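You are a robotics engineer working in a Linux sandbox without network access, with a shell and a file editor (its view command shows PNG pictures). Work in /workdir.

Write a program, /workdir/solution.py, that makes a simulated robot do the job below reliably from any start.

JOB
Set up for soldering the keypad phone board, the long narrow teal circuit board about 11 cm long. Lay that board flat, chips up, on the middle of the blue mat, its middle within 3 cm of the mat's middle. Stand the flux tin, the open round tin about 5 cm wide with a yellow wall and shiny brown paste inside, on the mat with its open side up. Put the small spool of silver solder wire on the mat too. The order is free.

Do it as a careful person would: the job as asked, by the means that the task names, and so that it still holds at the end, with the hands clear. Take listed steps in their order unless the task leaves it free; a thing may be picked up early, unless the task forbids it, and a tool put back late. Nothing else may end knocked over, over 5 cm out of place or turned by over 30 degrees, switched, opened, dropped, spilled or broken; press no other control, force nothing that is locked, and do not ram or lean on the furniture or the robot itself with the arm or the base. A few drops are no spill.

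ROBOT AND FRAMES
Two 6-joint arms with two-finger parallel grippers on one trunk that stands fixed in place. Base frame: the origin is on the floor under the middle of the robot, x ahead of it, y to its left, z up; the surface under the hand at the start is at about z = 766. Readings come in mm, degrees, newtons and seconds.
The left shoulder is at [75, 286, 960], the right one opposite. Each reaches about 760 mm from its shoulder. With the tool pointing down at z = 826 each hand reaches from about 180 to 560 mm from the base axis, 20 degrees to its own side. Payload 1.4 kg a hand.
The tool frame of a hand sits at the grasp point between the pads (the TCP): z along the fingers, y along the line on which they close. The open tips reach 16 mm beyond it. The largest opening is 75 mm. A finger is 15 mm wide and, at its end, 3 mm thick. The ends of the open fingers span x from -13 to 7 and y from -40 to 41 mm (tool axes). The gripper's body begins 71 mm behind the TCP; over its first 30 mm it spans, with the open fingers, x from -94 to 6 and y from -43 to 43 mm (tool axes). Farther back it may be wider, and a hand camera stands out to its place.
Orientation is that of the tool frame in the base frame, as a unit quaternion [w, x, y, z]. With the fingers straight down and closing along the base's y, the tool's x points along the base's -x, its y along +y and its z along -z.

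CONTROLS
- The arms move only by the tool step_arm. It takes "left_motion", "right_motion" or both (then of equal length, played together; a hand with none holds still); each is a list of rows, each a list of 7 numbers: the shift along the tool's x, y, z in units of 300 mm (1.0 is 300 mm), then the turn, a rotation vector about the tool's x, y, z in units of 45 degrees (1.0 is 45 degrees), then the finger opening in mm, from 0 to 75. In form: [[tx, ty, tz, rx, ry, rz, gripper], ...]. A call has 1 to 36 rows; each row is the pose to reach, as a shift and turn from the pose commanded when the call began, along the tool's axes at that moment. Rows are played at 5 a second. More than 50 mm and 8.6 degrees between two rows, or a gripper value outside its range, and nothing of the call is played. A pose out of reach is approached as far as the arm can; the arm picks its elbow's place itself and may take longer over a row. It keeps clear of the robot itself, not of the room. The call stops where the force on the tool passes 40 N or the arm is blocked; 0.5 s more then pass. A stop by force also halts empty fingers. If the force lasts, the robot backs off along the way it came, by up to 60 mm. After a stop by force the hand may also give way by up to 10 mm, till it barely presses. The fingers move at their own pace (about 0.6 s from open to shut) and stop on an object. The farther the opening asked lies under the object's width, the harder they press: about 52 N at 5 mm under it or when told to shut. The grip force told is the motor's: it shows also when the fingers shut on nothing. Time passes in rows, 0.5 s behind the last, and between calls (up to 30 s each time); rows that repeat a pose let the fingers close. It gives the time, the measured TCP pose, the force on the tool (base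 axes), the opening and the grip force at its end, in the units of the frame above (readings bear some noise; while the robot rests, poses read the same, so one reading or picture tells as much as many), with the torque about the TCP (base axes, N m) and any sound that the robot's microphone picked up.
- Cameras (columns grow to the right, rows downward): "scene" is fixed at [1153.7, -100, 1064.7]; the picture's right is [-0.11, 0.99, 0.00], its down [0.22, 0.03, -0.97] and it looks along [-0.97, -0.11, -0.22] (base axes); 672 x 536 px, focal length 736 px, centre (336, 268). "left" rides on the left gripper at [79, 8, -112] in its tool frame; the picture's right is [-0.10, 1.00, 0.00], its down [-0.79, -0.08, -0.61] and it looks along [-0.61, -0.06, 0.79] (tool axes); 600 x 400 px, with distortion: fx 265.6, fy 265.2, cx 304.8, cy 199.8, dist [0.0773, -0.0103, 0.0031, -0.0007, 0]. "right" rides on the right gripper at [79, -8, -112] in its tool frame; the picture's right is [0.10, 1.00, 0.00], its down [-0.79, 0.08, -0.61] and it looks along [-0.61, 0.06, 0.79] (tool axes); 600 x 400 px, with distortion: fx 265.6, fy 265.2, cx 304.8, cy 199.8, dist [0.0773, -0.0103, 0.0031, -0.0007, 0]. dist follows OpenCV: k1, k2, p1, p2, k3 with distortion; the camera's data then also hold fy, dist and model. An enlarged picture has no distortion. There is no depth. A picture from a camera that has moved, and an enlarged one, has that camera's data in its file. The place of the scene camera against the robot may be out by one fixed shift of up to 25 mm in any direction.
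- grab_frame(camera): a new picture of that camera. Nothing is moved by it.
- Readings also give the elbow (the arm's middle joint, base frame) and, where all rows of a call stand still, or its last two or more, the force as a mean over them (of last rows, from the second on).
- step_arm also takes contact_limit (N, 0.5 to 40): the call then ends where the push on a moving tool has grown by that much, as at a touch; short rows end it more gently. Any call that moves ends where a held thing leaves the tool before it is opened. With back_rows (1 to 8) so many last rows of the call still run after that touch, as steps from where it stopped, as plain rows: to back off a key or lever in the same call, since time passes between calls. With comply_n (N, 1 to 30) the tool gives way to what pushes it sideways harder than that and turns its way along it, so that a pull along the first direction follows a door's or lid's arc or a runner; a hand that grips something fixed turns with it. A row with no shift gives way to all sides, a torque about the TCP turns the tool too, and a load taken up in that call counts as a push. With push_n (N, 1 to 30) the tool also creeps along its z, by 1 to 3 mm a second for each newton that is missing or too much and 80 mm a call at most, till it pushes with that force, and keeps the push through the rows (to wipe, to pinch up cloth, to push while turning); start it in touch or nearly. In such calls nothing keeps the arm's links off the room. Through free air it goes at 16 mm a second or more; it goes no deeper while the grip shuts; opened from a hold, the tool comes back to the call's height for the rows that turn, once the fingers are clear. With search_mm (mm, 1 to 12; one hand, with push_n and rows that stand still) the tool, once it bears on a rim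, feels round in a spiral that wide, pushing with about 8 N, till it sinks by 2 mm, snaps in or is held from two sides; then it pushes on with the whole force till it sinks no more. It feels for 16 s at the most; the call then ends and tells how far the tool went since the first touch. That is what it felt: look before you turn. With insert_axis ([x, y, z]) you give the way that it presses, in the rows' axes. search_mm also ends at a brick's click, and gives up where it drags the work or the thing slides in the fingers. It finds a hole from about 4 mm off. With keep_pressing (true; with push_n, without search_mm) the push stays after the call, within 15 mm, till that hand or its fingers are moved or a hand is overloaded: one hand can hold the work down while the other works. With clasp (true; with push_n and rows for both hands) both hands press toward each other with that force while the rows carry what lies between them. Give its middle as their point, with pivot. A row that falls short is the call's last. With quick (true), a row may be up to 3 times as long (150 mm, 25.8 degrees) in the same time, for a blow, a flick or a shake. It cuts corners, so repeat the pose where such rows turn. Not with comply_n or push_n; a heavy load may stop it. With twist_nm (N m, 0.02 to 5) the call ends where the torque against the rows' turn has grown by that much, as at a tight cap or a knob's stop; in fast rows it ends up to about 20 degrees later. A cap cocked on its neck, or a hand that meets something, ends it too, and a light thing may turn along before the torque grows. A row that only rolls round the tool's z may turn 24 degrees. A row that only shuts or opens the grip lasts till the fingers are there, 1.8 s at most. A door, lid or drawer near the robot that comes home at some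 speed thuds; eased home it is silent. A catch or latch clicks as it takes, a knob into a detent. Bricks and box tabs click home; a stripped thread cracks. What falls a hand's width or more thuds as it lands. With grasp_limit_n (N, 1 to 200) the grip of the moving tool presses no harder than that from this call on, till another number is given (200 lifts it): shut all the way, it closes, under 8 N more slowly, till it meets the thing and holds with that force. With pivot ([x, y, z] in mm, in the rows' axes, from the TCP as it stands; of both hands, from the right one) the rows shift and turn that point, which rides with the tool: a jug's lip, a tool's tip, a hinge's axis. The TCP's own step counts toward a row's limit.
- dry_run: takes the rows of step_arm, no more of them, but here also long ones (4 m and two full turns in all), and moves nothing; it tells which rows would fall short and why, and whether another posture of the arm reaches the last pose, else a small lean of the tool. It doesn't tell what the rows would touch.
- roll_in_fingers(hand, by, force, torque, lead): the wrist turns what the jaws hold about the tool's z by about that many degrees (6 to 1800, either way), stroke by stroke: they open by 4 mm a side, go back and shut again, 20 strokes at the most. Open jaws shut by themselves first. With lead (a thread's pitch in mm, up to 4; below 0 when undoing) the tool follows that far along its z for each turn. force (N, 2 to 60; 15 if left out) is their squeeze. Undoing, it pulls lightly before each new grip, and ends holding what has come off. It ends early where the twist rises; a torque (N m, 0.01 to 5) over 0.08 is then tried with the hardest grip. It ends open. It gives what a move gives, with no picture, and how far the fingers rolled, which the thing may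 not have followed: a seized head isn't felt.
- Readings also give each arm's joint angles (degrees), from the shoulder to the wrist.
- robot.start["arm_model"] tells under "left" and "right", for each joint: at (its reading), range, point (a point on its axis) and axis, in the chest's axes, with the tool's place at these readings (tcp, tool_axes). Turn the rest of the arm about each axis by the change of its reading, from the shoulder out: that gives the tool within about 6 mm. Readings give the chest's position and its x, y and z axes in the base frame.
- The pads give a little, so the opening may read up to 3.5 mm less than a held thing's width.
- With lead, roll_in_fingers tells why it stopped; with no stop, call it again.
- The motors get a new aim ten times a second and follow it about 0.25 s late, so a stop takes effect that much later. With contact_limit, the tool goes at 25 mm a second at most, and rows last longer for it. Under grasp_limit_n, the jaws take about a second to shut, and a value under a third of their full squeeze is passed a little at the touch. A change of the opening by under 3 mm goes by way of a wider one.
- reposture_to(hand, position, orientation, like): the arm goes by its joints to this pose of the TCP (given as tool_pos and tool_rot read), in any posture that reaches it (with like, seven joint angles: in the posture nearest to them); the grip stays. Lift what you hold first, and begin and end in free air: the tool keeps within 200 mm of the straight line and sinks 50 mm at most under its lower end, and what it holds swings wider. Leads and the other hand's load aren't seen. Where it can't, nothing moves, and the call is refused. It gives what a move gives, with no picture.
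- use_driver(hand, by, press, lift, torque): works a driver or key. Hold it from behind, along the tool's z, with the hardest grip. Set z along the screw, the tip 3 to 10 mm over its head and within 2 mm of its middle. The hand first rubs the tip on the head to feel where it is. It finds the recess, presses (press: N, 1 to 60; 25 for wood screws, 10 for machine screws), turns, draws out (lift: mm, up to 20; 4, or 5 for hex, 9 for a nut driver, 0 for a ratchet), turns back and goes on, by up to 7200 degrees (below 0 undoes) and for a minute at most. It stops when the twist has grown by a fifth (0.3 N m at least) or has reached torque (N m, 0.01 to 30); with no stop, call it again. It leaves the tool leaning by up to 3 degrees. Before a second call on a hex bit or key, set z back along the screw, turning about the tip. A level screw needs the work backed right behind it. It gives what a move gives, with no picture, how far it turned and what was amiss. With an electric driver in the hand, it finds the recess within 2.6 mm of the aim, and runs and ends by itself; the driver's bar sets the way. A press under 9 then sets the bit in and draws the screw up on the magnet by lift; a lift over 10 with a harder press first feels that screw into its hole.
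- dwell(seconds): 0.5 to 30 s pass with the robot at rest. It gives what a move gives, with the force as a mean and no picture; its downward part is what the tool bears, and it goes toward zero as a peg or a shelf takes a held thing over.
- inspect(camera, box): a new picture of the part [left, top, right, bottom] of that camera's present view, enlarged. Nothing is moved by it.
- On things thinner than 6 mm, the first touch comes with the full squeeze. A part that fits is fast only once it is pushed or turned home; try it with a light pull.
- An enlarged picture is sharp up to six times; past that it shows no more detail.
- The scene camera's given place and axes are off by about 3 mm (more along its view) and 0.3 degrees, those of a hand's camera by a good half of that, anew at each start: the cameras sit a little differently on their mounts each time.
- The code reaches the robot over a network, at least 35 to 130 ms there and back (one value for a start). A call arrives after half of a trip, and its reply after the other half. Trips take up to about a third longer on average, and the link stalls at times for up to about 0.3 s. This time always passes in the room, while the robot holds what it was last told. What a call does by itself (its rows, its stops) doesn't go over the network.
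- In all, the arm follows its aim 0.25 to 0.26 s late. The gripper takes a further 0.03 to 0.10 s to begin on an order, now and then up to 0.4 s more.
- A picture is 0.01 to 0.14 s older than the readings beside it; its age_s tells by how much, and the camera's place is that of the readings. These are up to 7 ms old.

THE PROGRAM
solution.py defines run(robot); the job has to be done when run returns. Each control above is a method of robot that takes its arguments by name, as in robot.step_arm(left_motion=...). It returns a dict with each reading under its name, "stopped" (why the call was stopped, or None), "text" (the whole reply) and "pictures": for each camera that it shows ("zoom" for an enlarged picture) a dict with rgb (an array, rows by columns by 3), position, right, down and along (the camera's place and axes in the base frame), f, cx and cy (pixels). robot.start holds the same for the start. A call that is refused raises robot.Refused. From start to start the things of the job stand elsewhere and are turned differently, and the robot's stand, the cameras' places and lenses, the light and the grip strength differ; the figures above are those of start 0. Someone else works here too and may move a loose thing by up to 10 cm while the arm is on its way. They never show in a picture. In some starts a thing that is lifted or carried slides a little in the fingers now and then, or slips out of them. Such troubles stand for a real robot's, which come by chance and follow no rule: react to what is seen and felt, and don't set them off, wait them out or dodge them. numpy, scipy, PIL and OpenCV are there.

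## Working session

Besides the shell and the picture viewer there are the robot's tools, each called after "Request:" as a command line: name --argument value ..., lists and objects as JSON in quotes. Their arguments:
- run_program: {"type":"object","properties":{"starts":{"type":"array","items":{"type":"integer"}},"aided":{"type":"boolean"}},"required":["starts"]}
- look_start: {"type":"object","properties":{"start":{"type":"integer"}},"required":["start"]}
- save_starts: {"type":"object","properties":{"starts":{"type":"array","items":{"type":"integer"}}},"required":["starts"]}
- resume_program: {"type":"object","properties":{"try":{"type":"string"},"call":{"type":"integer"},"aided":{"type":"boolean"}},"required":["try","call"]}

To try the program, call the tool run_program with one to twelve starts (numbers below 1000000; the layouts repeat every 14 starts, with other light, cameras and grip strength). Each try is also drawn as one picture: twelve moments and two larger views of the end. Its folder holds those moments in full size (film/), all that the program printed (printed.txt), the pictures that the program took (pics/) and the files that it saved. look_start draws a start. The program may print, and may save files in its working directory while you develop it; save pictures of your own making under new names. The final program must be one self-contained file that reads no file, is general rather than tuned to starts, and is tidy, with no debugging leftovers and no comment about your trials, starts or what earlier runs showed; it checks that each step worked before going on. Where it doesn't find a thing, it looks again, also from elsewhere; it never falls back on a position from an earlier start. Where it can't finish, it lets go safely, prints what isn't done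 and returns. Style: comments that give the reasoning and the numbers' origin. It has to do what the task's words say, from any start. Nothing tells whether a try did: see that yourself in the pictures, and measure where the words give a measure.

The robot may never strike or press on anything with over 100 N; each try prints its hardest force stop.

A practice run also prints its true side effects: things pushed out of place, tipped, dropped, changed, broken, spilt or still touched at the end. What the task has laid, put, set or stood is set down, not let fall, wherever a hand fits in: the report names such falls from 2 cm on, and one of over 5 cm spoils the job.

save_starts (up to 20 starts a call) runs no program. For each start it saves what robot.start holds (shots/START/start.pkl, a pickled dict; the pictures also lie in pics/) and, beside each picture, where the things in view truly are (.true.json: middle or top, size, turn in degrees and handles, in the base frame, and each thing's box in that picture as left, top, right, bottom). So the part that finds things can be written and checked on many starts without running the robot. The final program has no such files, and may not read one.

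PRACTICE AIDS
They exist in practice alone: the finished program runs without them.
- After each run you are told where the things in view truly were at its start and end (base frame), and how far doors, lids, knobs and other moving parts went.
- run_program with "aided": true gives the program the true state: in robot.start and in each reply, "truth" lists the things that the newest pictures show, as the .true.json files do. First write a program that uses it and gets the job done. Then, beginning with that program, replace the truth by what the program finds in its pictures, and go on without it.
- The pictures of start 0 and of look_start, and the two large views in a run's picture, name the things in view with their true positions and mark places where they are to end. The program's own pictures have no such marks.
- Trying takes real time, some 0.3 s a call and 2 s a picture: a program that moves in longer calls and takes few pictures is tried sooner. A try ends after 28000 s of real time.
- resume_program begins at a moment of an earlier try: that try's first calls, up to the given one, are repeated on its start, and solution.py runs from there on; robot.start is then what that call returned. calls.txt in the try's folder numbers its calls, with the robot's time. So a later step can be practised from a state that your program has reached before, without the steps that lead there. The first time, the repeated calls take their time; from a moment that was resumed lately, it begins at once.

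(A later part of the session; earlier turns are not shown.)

View /workdir/view/scene0.png

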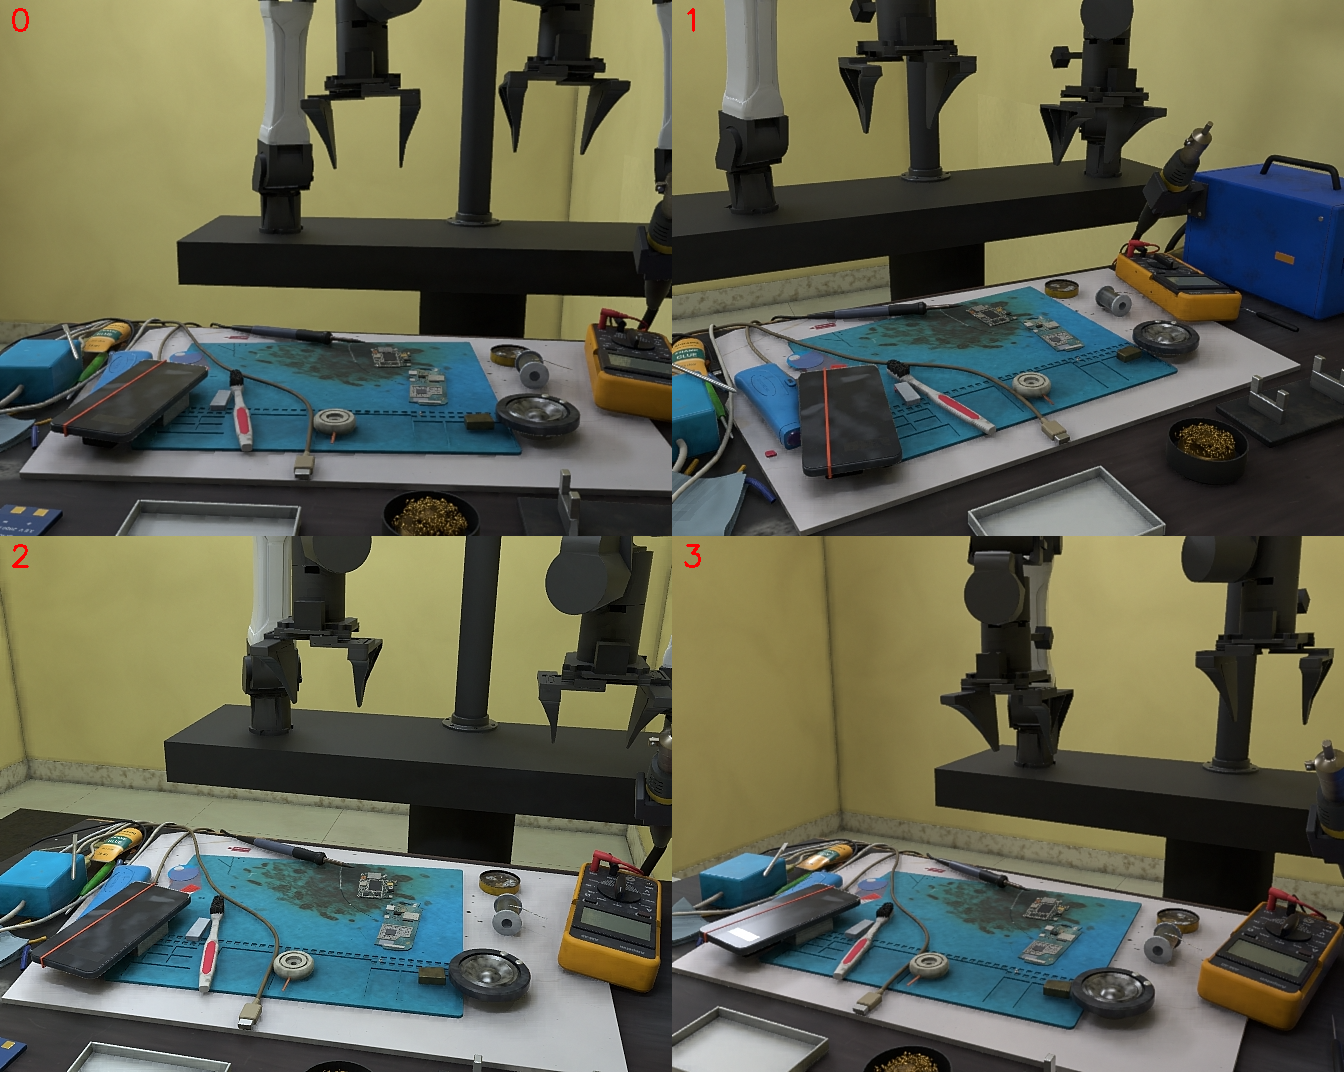

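View /workdir/view/scene4.png

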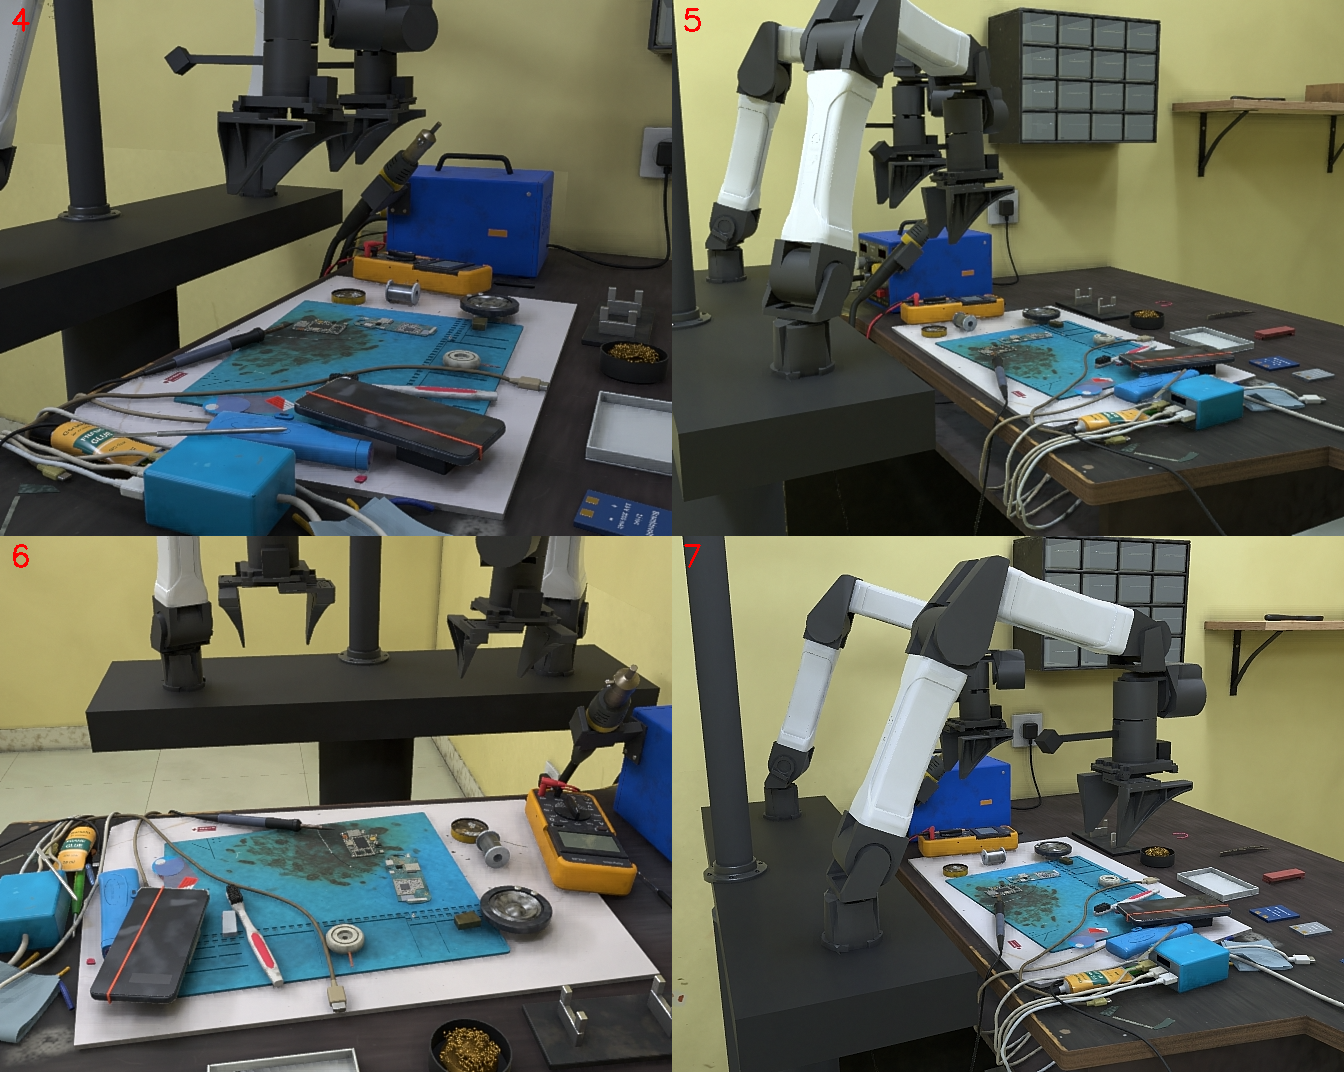

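View /workdir/view/scene8.png

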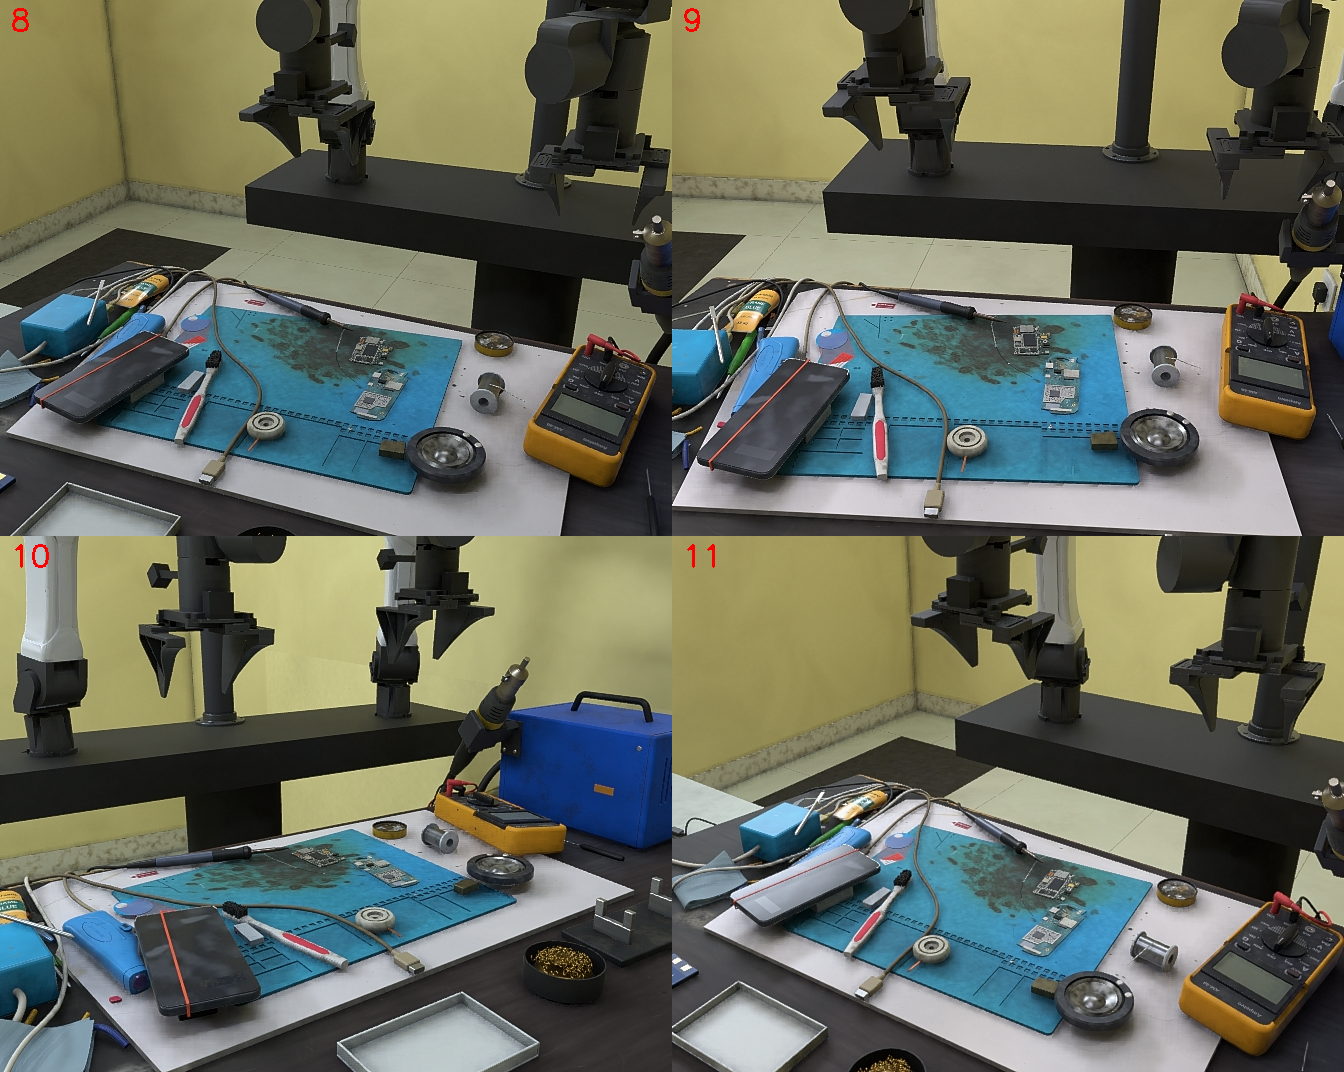

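```bash
cd /workdir; python3 - <<'E'
import pickle,cv2,numpy as np
ims=[]
for s in (0,3,7):
    d=pickle.load(open(f'/workdir/shots/{s}/start.pkl','rb'))
    ims.append(np.hstack([d['pictures'][c]['rgb'][:,:,::-1] for c in ('right','left')]))
cv2.imwrite(f'/workdir/view/hands.png',np.vstack(ims))
E
```

```text
(no output)
```

View /workdir/view/hands.png

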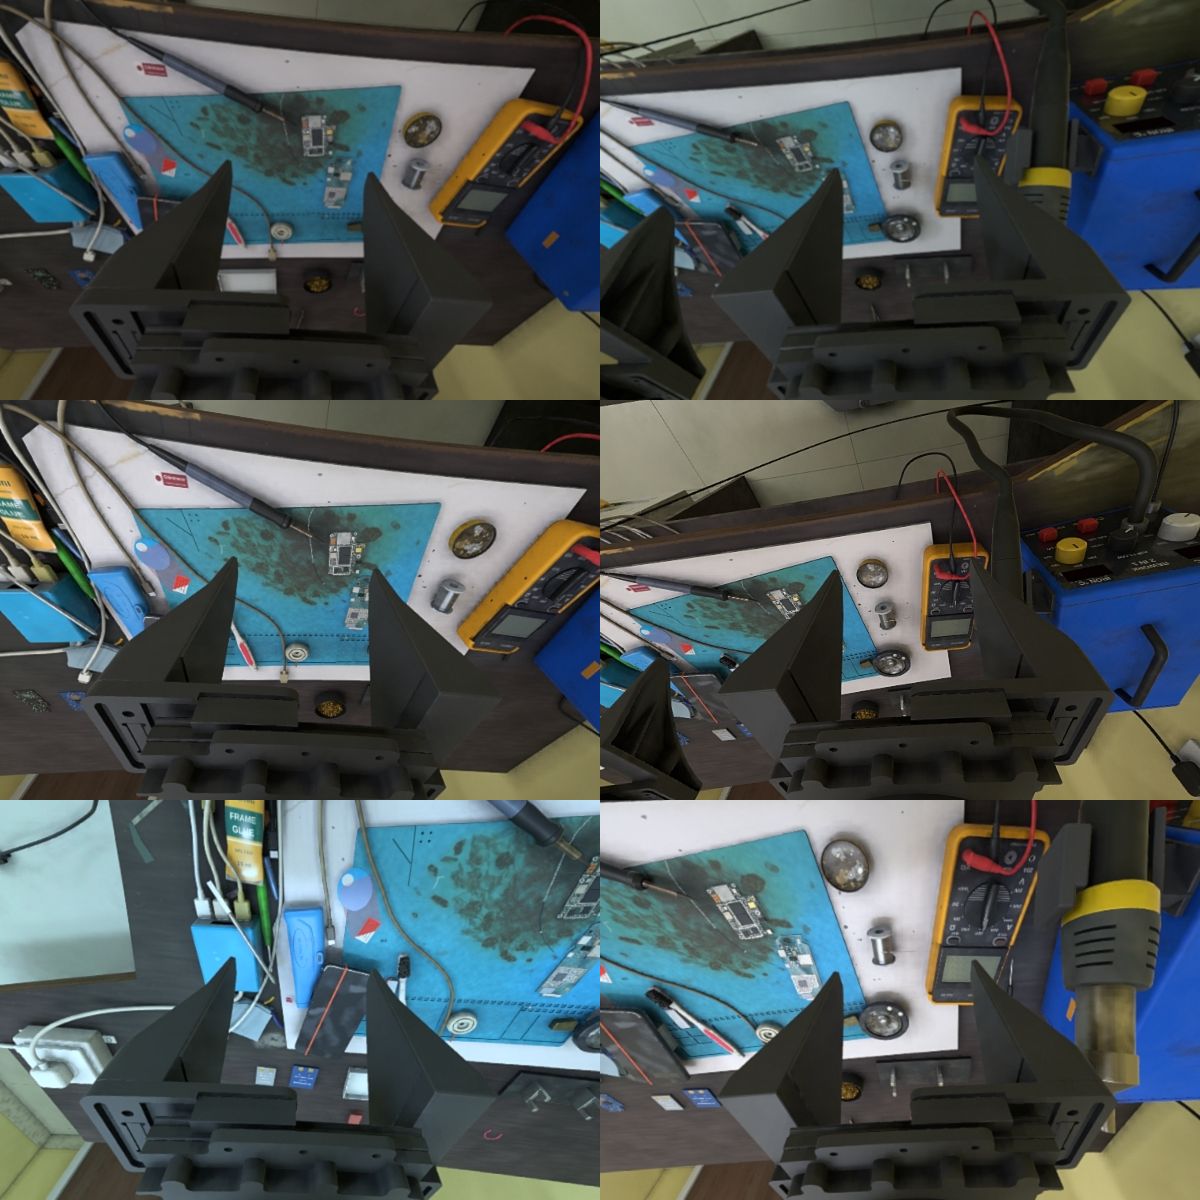

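```bash
cd /workdir; cat > solution.py <<'E'
import numpy as np, pickle, time
from scipy.spatial.transform import Rotation as Rot
def q2R(q): return Rot.from_quat([q[1],q[2],q[3],q[0]]).as_matrix()
DOWN=np.diag([-1.,1,-1])
def ori(yaw,tilt): return Rot.from_euler('z',yaw,degrees=True).as_matrix()@Rot.from_euler('y',-tilt,degrees=True).as_matrix()@DOWN
LOG=[]
def run(robot):
    s=robot.start
    LOG.append(('start',s))
    cmd={h:(np.array(s[h+'_tool_pos']),q2R(s[h+'_tool_rot'])) for h in('left','right')}
    def move(h,p,R,g=75):
        p0,R0=cmd[h]; p=np.array(p,float)
        d=R0.T@(p-p0); w=Rot.from_matrix(R0.T@R).as_rotvec(degrees=True)
        n=int(max(np.linalg.norm(d)/25,np.linalg.norm(w)/6,1))+1
        rows=[[*(d*k/n/300),*(w*k/n/45),g] for k in range(1,n+1)]
        rows+=[rows[-1]]*2
        t=time.time()
        r=robot.step_arm(**{h+'_motion':[[float(x) for x in a] for a in rows]})
        cmd[h]=(p,R)
        print('move',h,p,'took',round(time.time()-t,2),list(r['pictures']),r['stopped'])
        print('  err',np.round(np.array(r[h+'_tool_pos'])-p,1),np.round(Rot.from_matrix(q2R(r[h+'_tool_rot'])@R.T).as_rotvec(degrees=True),1),r[h+'_wrist_force'],r[h+'_joint angles'])
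        LOG.append(('move',r)); return r
    r=move('right',(400,-170,960),ori(0,0))
    print(r['text']); print(r.keys())
    r=robot.inspect(camera='right',box=[150,0,450,200]); LOG.append(('insp',r)); print(r['text']); print({k:(v if k!='rgb' else v.shape) for k,v in r['pictures']['zoom'].items()})
    r=robot.grab_frame(camera='right'); LOG.append(('grab',r)); print(r['text'], r.keys())
    move('right',(450,-170,960),ori(0,0))
    move('right',(480,-170,920),ori(0,0))
    move('right',(480,-120,880),ori(0,0))
    r=robot.inspect(camera='right',box=[150,0,450,200]); LOG.append(('insp',r))
    move('right',(460,-78,830),ori(0,5))
    r=robot.inspect(camera='right',box=[150,0,450,200]); LOG.append(('insp',r))
    move('right',(400,0,860),ori(30,10))
    r=robot.inspect(camera='right',box=[150,0,450,200]); LOG.append(('insp',r))
    move('right',(430,40,850),ori(30,20))
    r=robot.inspect(camera='right',box=[150,0,450,200]); LOG.append(('insp',r))
    rows=[[-0.5,0,0,0,0,0,75]]
    r=robot.dry_run(right_motion=rows); print(r)
    move('right',(400,-170,960),ori(0,0))
    r=robot.inspect(camera='scene',box=[330,310,600,440]); LOG.append(('insp',r))
    pickle.dump(LOG,open('log.pkl','wb'))
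E
```

```text
(no output)
```

Request:
run_program --starts '[0]' --aided true

```text
start 0: the program ran to its end; ended at 14 s after 16 calls; force stops 0; side effects: none; picture: runs/002_start0/film.png
truly, at the start (base frame, mm): keypad phone board middle [451.0, -78.0, 771.0], turned -90.0 degrees; soldering mat middle [464.0, -178.0, 768.0], turned -83.0 degrees; flux tin middle [354.0, 17.0, 772.0], turned -162.0 degrees; solder spool middle [419.0, 43.0, 781.0], turned -90.0 degrees; hot air wand middle [332.0, 181.0, 902.0], turned -96.0 degrees; red test plug middle [330.0, 132.0, 811.0], turned -99.0 degrees; black test plug middle [321.0, 142.0, 805.0], turned -99.0 degrees; sim holder middle [350.0, -126.0, 772.0], turned -83.0 degrees; soldering iron middle [317.0, -237.0, 776.0], turned -23.0 degrees; shield can middle [374.0, -134.0, 772.0], turned -83.0 degrees; phone main board middle [372.0, -117.0, 771.0], turned -83.0 degrees; meter range dial middle [374.0, 143.0, 802.0], turned to -0.0 degrees (shut -120.0, open 120.0); meter max button middle [408.0, 112.0, 802.0], slid to -0.0 (shut 0.0, open 2.0); iron temperature knob middle [301.0, 262.0, 849.0], turned to 0.0 degrees (shut -120.0, open 120.0); multimeter middle [407.0, 136.0, 781.0], turned -99.0 degrees; meter hold button middle [416.0, 163.0, 798.0], slid to -0.0 (shut 0.0, open 2.0)
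truly, at the end (base frame, mm): keypad phone board middle [451.0, -78.0, 771.0], turned -90.0 degrees; soldering mat middle [464.0, -178.0, 768.0], turned -83.0 degrees; flux tin middle [354.0, 17.0, 772.0], turned -162.0 degrees; solder spool middle [419.0, 43.0, 781.0], turned -90.0 degrees; hot air wand middle [332.0, 181.0, 902.0], turned -96.0 degrees; shield can middle [374.0, -134.0, 772.0], turned -83.0 degrees; sim holder middle [350.0, -126.0, 772.0], turned -83.0 degrees; phone main board middle [372.0, -117.0, 771.0], turned -83.0 degrees; soldering iron middle [317.0, -237.0, 776.0], turned -23.0 degrees; red test plug middle [330.0, 132.0, 811.0], turned -99.0 degrees; black test plug middle [321.0, 142.0, 805.0], turned -99.0 degrees; dirty usb cable middle [403.0, -317.0, 771.0]; tiny screw middle [521.0, -86.0, 771.0], turned -90.0 degrees; cleaning toothbrush middle [535.0, -254.0, 777.0], turned -73.0 degrees; desoldering braid reel middle [567.0, -162.0, 775.0], turned -90.0 degrees; contact eraser middle [516.0, -277.0, 773.0], turned -90.0 degrees
truly, parts that move: meter range dial turns from -120 (shut) to 120 (open) degrees: -0 at the start, -0 to -0 on the way, -0 at the end; meter max button slides from 0 (shut) to 2 (open) mm: -0 at the start, -0 to -0 on the way, -0 at the end; iron temperature knob turns from -120 (shut) to 120 (open) degrees: 0 at the start, 0 to 0 on the way, 0 at the end; meter hold button slides from 0 (shut) to 2 (open) mm: -0 at the start, -0 to -0 on the way, -0 at the end
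[451.0, -78.0, 771.0], 'size': [38.0, 101.0, 3.0], 'yaw': -90.0, 'tilt': 0, 'foot_top_z': [770.0, 773.0]}, {'name': 'soldering mat', 'centre': [464.0, -178.0, 768.0], 'size': [341.0, 286.0, 4.0], 'yaw': -83.0, 'tilt': 0, 'foot_top_z': [766.0, 770.0]}, {'name': 'flux tin', 'centre': [354.0, 17.0, 772.0], 'size': [46.0, 46.0, 12.0], 'yaw': -162.0, 'tilt': 0, 'foot_top_z': [766.0, 778.0]}, {'name': 'solder spool', 'centre': [419.0, 43.0, 781.0], 'size': [56.0, 39.0, 29.0], 'yaw': -90.0, 'tilt': 0, 'foot_top_z': [766.0, 795.0]}, {'name': 'meter max button', 'centre': [408.0, 112.0, 802.0], 'moves': 'slides', 'axis': [0.0, -0.09, -1.0], 'now': -0.0, 'shut_open': [0.0, 2.0]}, {'name': 'phone main board', 'centre': [372.0, -117.0, 771.0], 'size': [45.0, 61.0, 3.0], 'yaw': -83.0, 'tilt': 0, 'foot_top_z': [770.0, 772.0]}, {'name': 'red test plug', 'centre': [330.0, 132.0, 811.0], 'size': [30.0, 14.0, 24.0], 'yaw': -99.0, 'tilt': 5, 'foot_top_z': [797.0, 824.0]}, {'name': 'multimeter', 'centre': [407.0, 136.0, 781.0], 'size': [87.0, 192.0, 33.0], 'yaw': -99.0, 'tilt': 5, 'foot_top_z': [759.0, 803.0]}, {'name': 'meter range dial', 'centre': [374.0, 143.0, 802.0], 'handles': [[374.0, 144.0, 805.0]], 'moves': 'turns', 'axis': [0.0, 0.09, 1.0], 'pivot': [374.0, 143.0, 798.0], 'now': -0.0, 'shut_open': [-120.0, 120.0]}, {'name': 'speaker driver', 'centre': [539.0, 17.0, 778.0], 'size': [72.0, 70.0, 24.0], 'yaw': -90.0, 'tilt': 0, 'foot_top_z': [766.0, 790.0]}, {'name': 'sim holder', 'centre': [350.0, -126.0, 772.0], 'size': [16.0, 14.0, 2.0], 'yaw': -83.0, 'tilt': 0, 'foot_top_z': [771.0, 773.0]}, {'name': 'shield can', 'centre': [374.0, -134.0, 772.0], 'size': [8.0, 8.0, 2.0], 'yaw': -83.0, 'tilt': 0, 'foot_top_z': [771.0, 773.0]}, {'name': 'brass heat sink', 'centre': [540.0, -34.0,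 774.0], 'size': [27.0, 21.0, 9.0], 'yaw': -90.0, 'tilt': 0, 'foot_top_z': [770.0, 779.0]}, {'name': 'black test plug', 'centre': [321.0, 142.0, 805.0], 'size': [13.0, 30.0, 14.0], 'yaw': -99.0, 'tilt': 5, 'foot_top_z': [797.0, 813.0]}, {'name': 'meter hold button', 'centre': [416.0, 163.0, 798.0], 'moves': 'slides', 'axis': [0.0, -0.09, -1.0], 'now': -0.0, 'shut_open': [0.0, 2.0]}, {'name': 'hot air wand', 'centre': [332.0, 181.0, 902.0], 'size': [44.0, 260.0, 42.0], 'yaw': -96.0, 'tilt': 47, 'foot_top_z': [792.0, 1013.0]}], 'pictures': {}}
move right [ 400. -170.  960.] took 0.94 [] None
  err [-10.6  -2.9   1. ] [-3.8  6.1  3.1] [-0.9, 0.3, -2.0] [19.8, 35.2, 0.0, 64.2, 87.5, 91.7, 16.8]
```

```bash
cd /workdir; ls -R runs/002_start0 | head -60; cut -c1-700 runs/002_start0/printed.txt; cat runs/002_start0/calls.txt | cut -c1-200
```

```text
runs/002_start0:
calls.txt
film
film.png
log.pkl
pics
printed.txt
solution.py

runs/002_start0/film:
00_0s.png
01_0s.png
02_5s.png
03_5s.png
04_5s.png
05_5s.png
06_10s.png
07_10s.png
08_10s.png
09_10s.png
10_14s.png
11_14s.png

runs/002_start0/pics:
000_left.json
000_left.png
000_right.json
000_right.png
000_scene.json
000_scene.png
002_zoom.json
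002_zoom.png
003_right.json
003_right.png
008_zoom.json
008_zoom.png
010_zoom.json
010_zoom.png
013_zoom.json
013_zoom.png
015_zoom.json
015_zoom.png
018_zoom.json
018_zoom.png
move right [ 400. -170.  960.] took 0.85 [] None
  err [-1.9  0.8  0.9] [ 0.3 -0.2 -0.1] [-5.6, -0.7, -1.7] [18.8, 29.7, 0.0, 71.4, 78.6, 89.8, 18.9]
time: 2.0
left_tool_pos: [263.4, 72.9, 1010.1]
left_tool_rot: [0.001, 0.0, 1.0, 0.005]
left_wrist_force: [-0.4, 0.0, -0.2]
left_mean force: [-0.06, 0.01, 0.09]
left_ft_torque: [-0.03, 0.03, 0.02]
left_finger_gap: 75.0
left_finger_force: 0.1
left_joint angles: [42.8, 14.8, 0.0, 80.9, 84.6, 90.5, 42.8]
left_elbow: [124.9, 240.8, 1212.2]
right_tool_pos: [398.1, -169.2, 960.9]
right_tool_rot: [0.002, 0.001, 1.0, 0.003]
right_wrist_force: [-5.6, -0.7, -1.7]
right_mean force: [-6.01, -1.75, -2.53]
right_ft_torque: [0.0, -0.01, 0.01]
right_finger_gap: 75.1
right_finger_force: 0.0
right_joint angles: [18.8, 29.7, 0.0, 71.4, 78.6, 89.8, 18.9]
right_elbow: [201.5, -251.1, 1188.7]
right joints allow a turn about the tool's z of: [100.0, -140.0]
chest position: [-0.0, -0.1, 959.9]
chest axes: [[1.0, 0.0, 0.0], [0.0, 1.0, 0.0], [0.0, 0.0, 1.0]]
dict_keys(['stopped', 'text', 'time', 'left_tool_pos', 'left_tool_rot', 'left_wrist_force', 'left_mean force', 'left_ft_torque', 'left_finger_gap', 'left_finger_force', 'left_joint angles', 'left_elbow', 'right_tool_pos', 'right_tool_rot', 'right_wrist_force', 'right_mean force', 'right_ft_torque', 'right_finger_gap', 'right_finger_force', 'right_joint angles', 'right_elbow', "right joints allow a turn about the tool's z of", 'chest position', 'chest axes', 'truth', 'pictures'])
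2.04 times; it has an f, cx and cy of its own
{'position': array([ 319.1, -177.2, 1072.8]), 'right': array([-0.0948,  0.9955,  0.005 ]), 'down': array([0.7847, 0.0716, 0.6158]), 'along': array([ 0.6127,  0.0623, -0.7878]), 'f': 541.2, 'cx': 308.7, 'cy': 395.2, 'age_s': 0.122, 'rgb': (396, 600, 3)}
taken dict_keys(['stopped', 'text', 'taken', 'truth', 'pictures'])
move right [ 450. -170.  960.] took 0.65 [] None
  err [-2.9  0.2  3. ] [ 0.3 -0.5 -0.2] [-5.4, -1.2, -1.8] [16.7, 43.5, 0.0, 48.3, 87.7, 89.8, 16.9]
move right [ 480. -170.  920.] took 0.67 [] None
  err [-2.6  0.4  4.3] [ 0.1  0.  -0.1] [-4.9, -1.1, -1.0] [15.7, 53.3, 0.0, 39.8, 86.9, 89.9, 15.8]
move right [ 480. -120.  880.] took 0.79 [] None
  err [-0.7 -1.8  5.4] [0.2 0.1 0.3] [-6.8, -2.8, -1.0] [21.0, 58.8, 0.0, 38.4, 82.8, 89.8, 20.7]
move right [460. -78. 830.] took 0.68 [] None
  err [-1.9 -0.9 -4.2] [-0.1  0.6  0.1] [11.5, 4.8, -1.1] [27.3, 52.9, 0.0, 62.4, 60.8, 92.1, 27.1]
move right [400.   0. 860.] took 0.72 [] None
  err [ 2.6 -6.  -7. ] [-0.6  0.9 -1.9] [8.3, 7.5, -1.0] [40.2, 46.0, 0.0, 68.4, 57.0, 91.9, 12.0]
move right [430.  40. 850.] took 0.38 [] None
  err [-26.1 -44.    4.4] [-5.2  9.2 -1.6] [4.3, 4.4, 0.0] [40.3, 45.9, 0.0, 68.1, 56.7, 91.9, 11.8]
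{'stopped': None, 'text': "right hand would fall short: row 1 (row 1: the arm can't take that pose from this posture; short by 91.0 mm and 0.0 degrees; no clear posture reaches the last pose from here; it does with the tool turned by [14.0, -26.0, 0.0] degrees about the base axes)", 'right hand would fall short': "row 1 (row 1: the arm can't take that pose from this posture; short by 91.0 mm and 0.0 degrees; no clear posture reaches the last pose from here; it does with the tool turned by [14.0, -26.0, 0.0] degrees about the base axes)", 'truth': [{'name': 'keypad phone board', 'centre': [451.0, -78.0, 771.0], 'size': [38.0, 101.0, 3.0], 'yaw': -90.0, 'tilt': 0, 'foot_top_z': [770.0, 773.0]}
move right [ 400. -170.  960.] took 0.94 [] None
  err [-10.6  -2.9   1. ] [-3.8  6.1  3.1] [-0.9, 0.3, -2.0] [19.8, 35.2, 0.0, 64.2, 87.5, 91.7, 16.8]
1 2.0 s step_arm
2 2.0 s inspect
3 2.1 s grab_frame
4 3.7 s step_arm
5 5.3 s step_arm
6 6.8 s step_arm
7 6.9 s inspect
8 8.6 s step_arm
9 8.7 s inspect
10 10.4 s step_arm
11 10.5 s inspect
12 11.4 s step_arm
13 11.4 s inspect
14 11.5 s dry_run
15 13.9 s step_arm
16 14.0 s inspect
```

View /workdir/runs/002_start0/film.png

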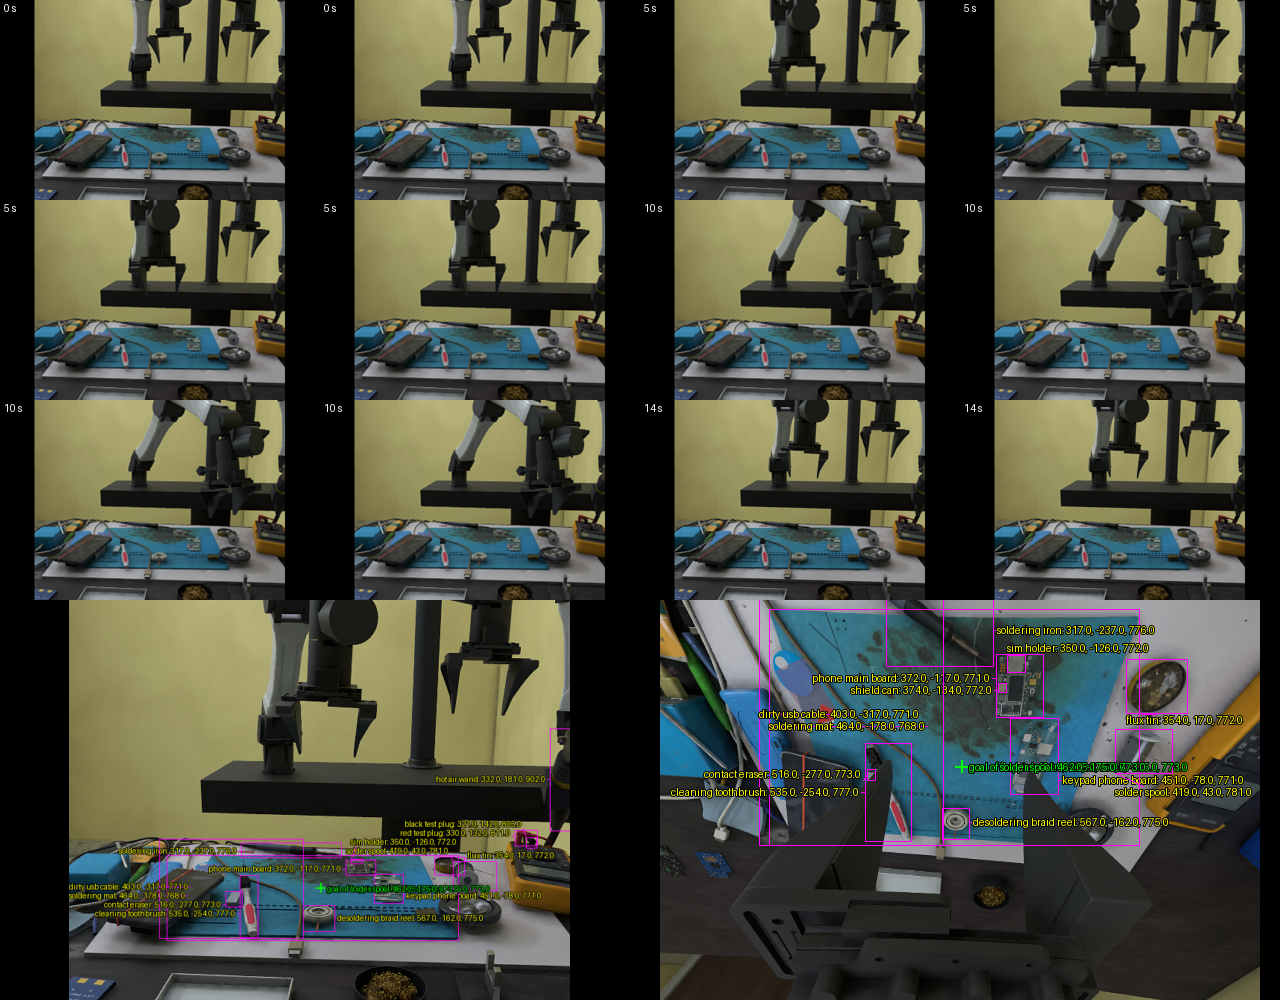

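```bash
cd /workdir; python3 - <<'E'
import cv2,numpy as np,pickle
P='runs/002_start0/pics/'
ims=[cv2.imread(P+n+'.png') for n in ('003_right','002_zoom','008_zoom','010_zoom','013_zoom','018_zoom')]
print([i.shape for i in ims])
ims=[cv2.copyMakeBorder(i,0,max(0,400-i.shape[0]),0,672-i.shape[1],0)[:400] for i in ims]
cv2.imwrite('view/a.png',np.vstack([np.hstack(ims[k:k+2]) for k in (0,2,4)]))
L=pickle.load(open('runs/002_start0/log.pkl','rb'))
for k,r in L:
    if k=='move' : print([l for l in r['text'].split('\n') if not l.startswith(('left_','right_','chest'))])
print(L[3][1]['truth'][:3])
E
```

```text
[(400, 600, 3), (396, 600, 3), (396, 600, 3), (396, 600, 3), (396, 600, 3), (536, 672, 3)]
['time: 2.0', "right joints allow a turn about the tool's z of: [100.0, -140.0]"]
['time: 3.7', "right joints allow a turn about the tool's z of: [100.0, -140.0]"]
['time: 5.3', "right joints allow a turn about the tool's z of: [100.0, -140.0]"]
['time: 6.8', "right joints allow a turn about the tool's z of: [100.0, -140.0]"]
['time: 8.6', "right joints allow a turn about the tool's z of: [90.0, -150.0]"]
['time: 10.4', 'right hand out of reach, approached as far as the arm can: row 6 (row 6: the arm would meet the other arm; short by 5.0 mm and 2.0 degrees)', "right joints allow a turn about the tool's z of: [110.0, 0.0]"]
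['time: 11.4', 'right hand out of reach, approached as far as the arm can: row 1 (row 1: the arm would meet the other arm; short by 13.0 mm and 3.0 degrees)', "right joints allow a turn about the tool's z of: [110.0, 0.0]"]
['time: 13.9', 'right hand out of reach, approached as far as the arm can: row 9 (row 9: joint 4 at its end (1 is at the shoulder); short by 13.0 mm and 2.0 degrees)', "right joints allow a turn about the tool's z of: [100.0, -140.0]"]
[{'name': 'keypad phone board', 'centre': [451.0, -78.0, 771.0], 'size': [38.0, 101.0, 3.0], 'yaw': -90.0, 'tilt': 0, 'foot_top_z': [770.0, 773.0]}, {'name': 'soldering mat', 'centre': [464.0, -178.0, 768.0], 'size': [341.0, 286.0, 4.0], 'yaw': -83.0, 'tilt': 0, 'foot_top_z': [766.0, 770.0]}, {'name': 'flux tin', 'centre': [354.0, 17.0, 772.0], 'size': [46.0, 46.0, 12.0], 'yaw': -162.0, 'tilt': 0, 'foot_top_z': [766.0, 778.0]}]
```

View /workdir/view/a.png

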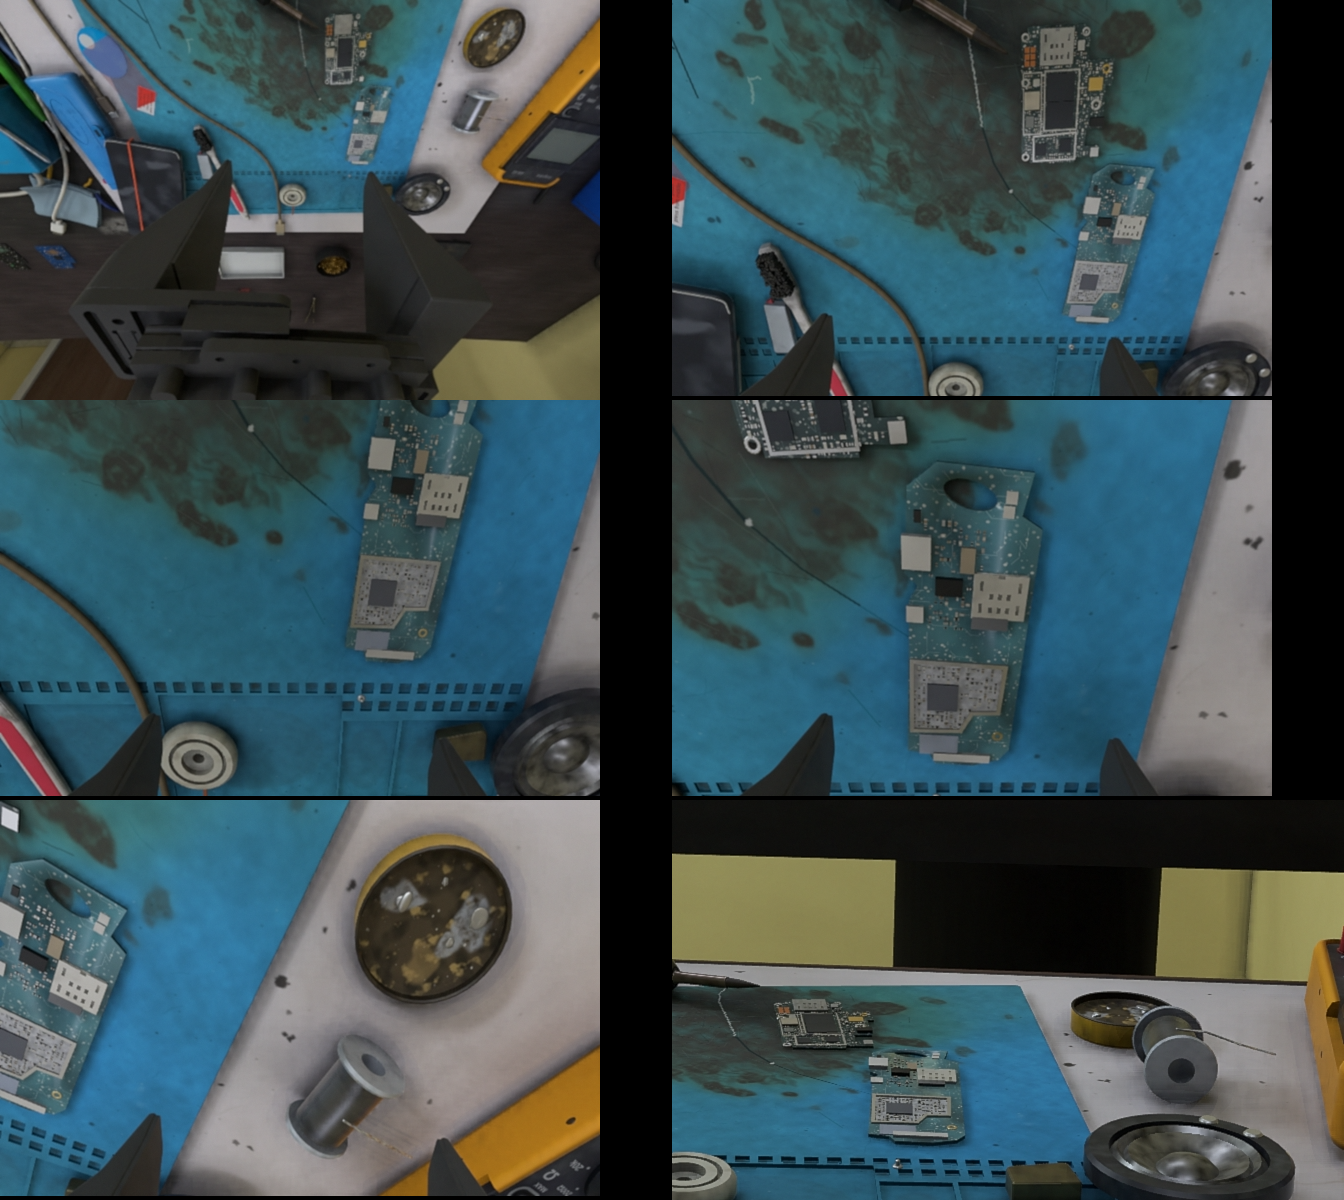

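```bash
cd /workdir; cat > dev/c0.py <<'E'
import numpy as np, cv2, pickle, json
from scipy.spatial.transform import Rotation as Rot
def ortho(p,R=None,c=None,z=770,x0=200,x1=750,y0=-450,y1=250,s=1.0):
    if R is None:
        R=np.array([p['right'],p['down'],p['along']]).T; c=p['position']
    X,Y=np.meshgrid(np.arange(x0,x1,s),np.arange(y0,y1,s),indexing='ij')
    P=(np.stack([X,Y,np.full_like(X,z)],-1)-c)@R
    x=P[...,0]/P[...,2]; y=P[...,1]/P[...,2]
    r2=x*x+y*y
    if 'dist' in p:
        k1,k2,p1,p2,k3=p['dist']
        f=1+k1*r2+k2*r2*r2
        x,y=x*f+2*p1*x*y+p2*(r2+2*x*x), y*f+p1*(r2+2*y*y)+2*p2*x*y
    u=p['f']*x+p['cx']; v=p.get('fy',p['f'])*y+p['cy']
    u[(P[...,2]<1)|(r2>3)]=-10
    return cv2.remap(p['rgb'],u.astype('f4'),v.astype('f4'),cv2.INTER_LINEAR)
E
python3 - <<'E'
import sys; sys.path.insert(0,'/workdir/dev')
from c0 import *
ims=[]
for s in (0,1,2,3):
    d=pickle.load(open(f'/workdir/shots/{s}/start.pkl','rb'))
    im=ortho(d['pictures']['right'])[:,:,::-1].copy()
    T={t['name']:t for t in json.load(open(f'/workdir/shots/{s}/pics/000_scene.true.json'))['things']}
    for n in ('soldering mat','keypad phone board','flux tin','solder spool'):
        t=T[n]; a=np.radians(t['yaw']); R=np.array([[np.cos(a),-np.sin(a)],[np.sin(a),np.cos(a)]])
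        q=np.array([[1,1],[1,-1],[-1,-1],[-1,1]])*np.array(t['size'][:2])/2@R.T+t['centre'][:2]
        cv2.polylines(im,[np.int32(np.c_[q[:,1]+450,q[:,0]-200])],True,(0,0,255))
    ims.append(im)
cv2.imwrite('/workdir/view/a.png',np.vstack([np.hstack(ims[:2]),np.hstack(ims[2:])]))
E
```

```text
(no output)
```

View /workdir/view/a.png

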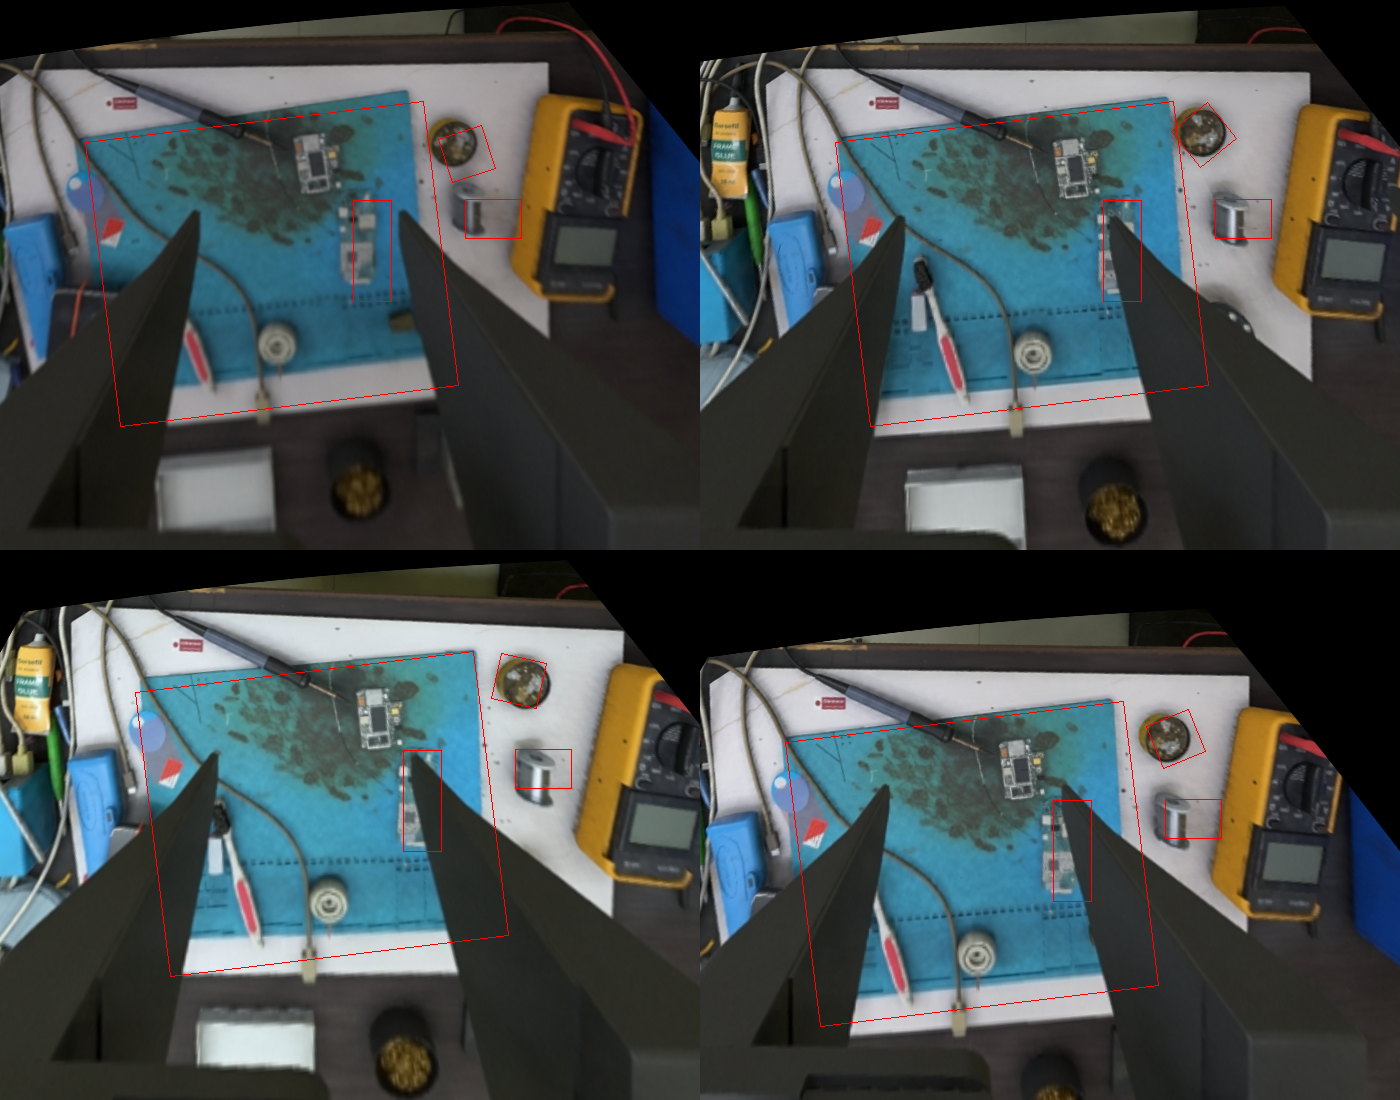

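```bash
cd /workdir; python3 - <<'E'
import sys; sys.path.insert(0,'/workdir/dev')
from c0 import *
ims=[]
for s in (6,9,11,13):
    d=pickle.load(open(f'/workdir/shots/{s}/start.pkl','rb'))
    im=ortho(d['pictures']['scene'])[:,:,::-1].copy()
    T={t['name']:t for t in json.load(open(f'/workdir/shots/{s}/pics/000_scene.true.json'))['things']}
    for n in ('soldering mat','keypad phone board','flux tin','solder spool'):
        t=T[n]; a=np.radians(t['yaw']); R=np.array([[np.cos(a),-np.sin(a)],[np.sin(a),np.cos(a)]])
        q=np.array([[1,1],[1,-1],[-1,-1],[-1,1]])*np.array(t['size'][:2])/2@R.T+t['centre'][:2]
        cv2.polylines(im,[np.int32(np.c_[q[:,1]+450,q[:,0]-200])],True,(0,0,255))
    ims.append(im)
cv2.imwrite('/workdir/view/a.png',np.vstack([np.hstack(ims[:2]),np.hstack(ims[2:])]))
E
```

```text
(no output)
```

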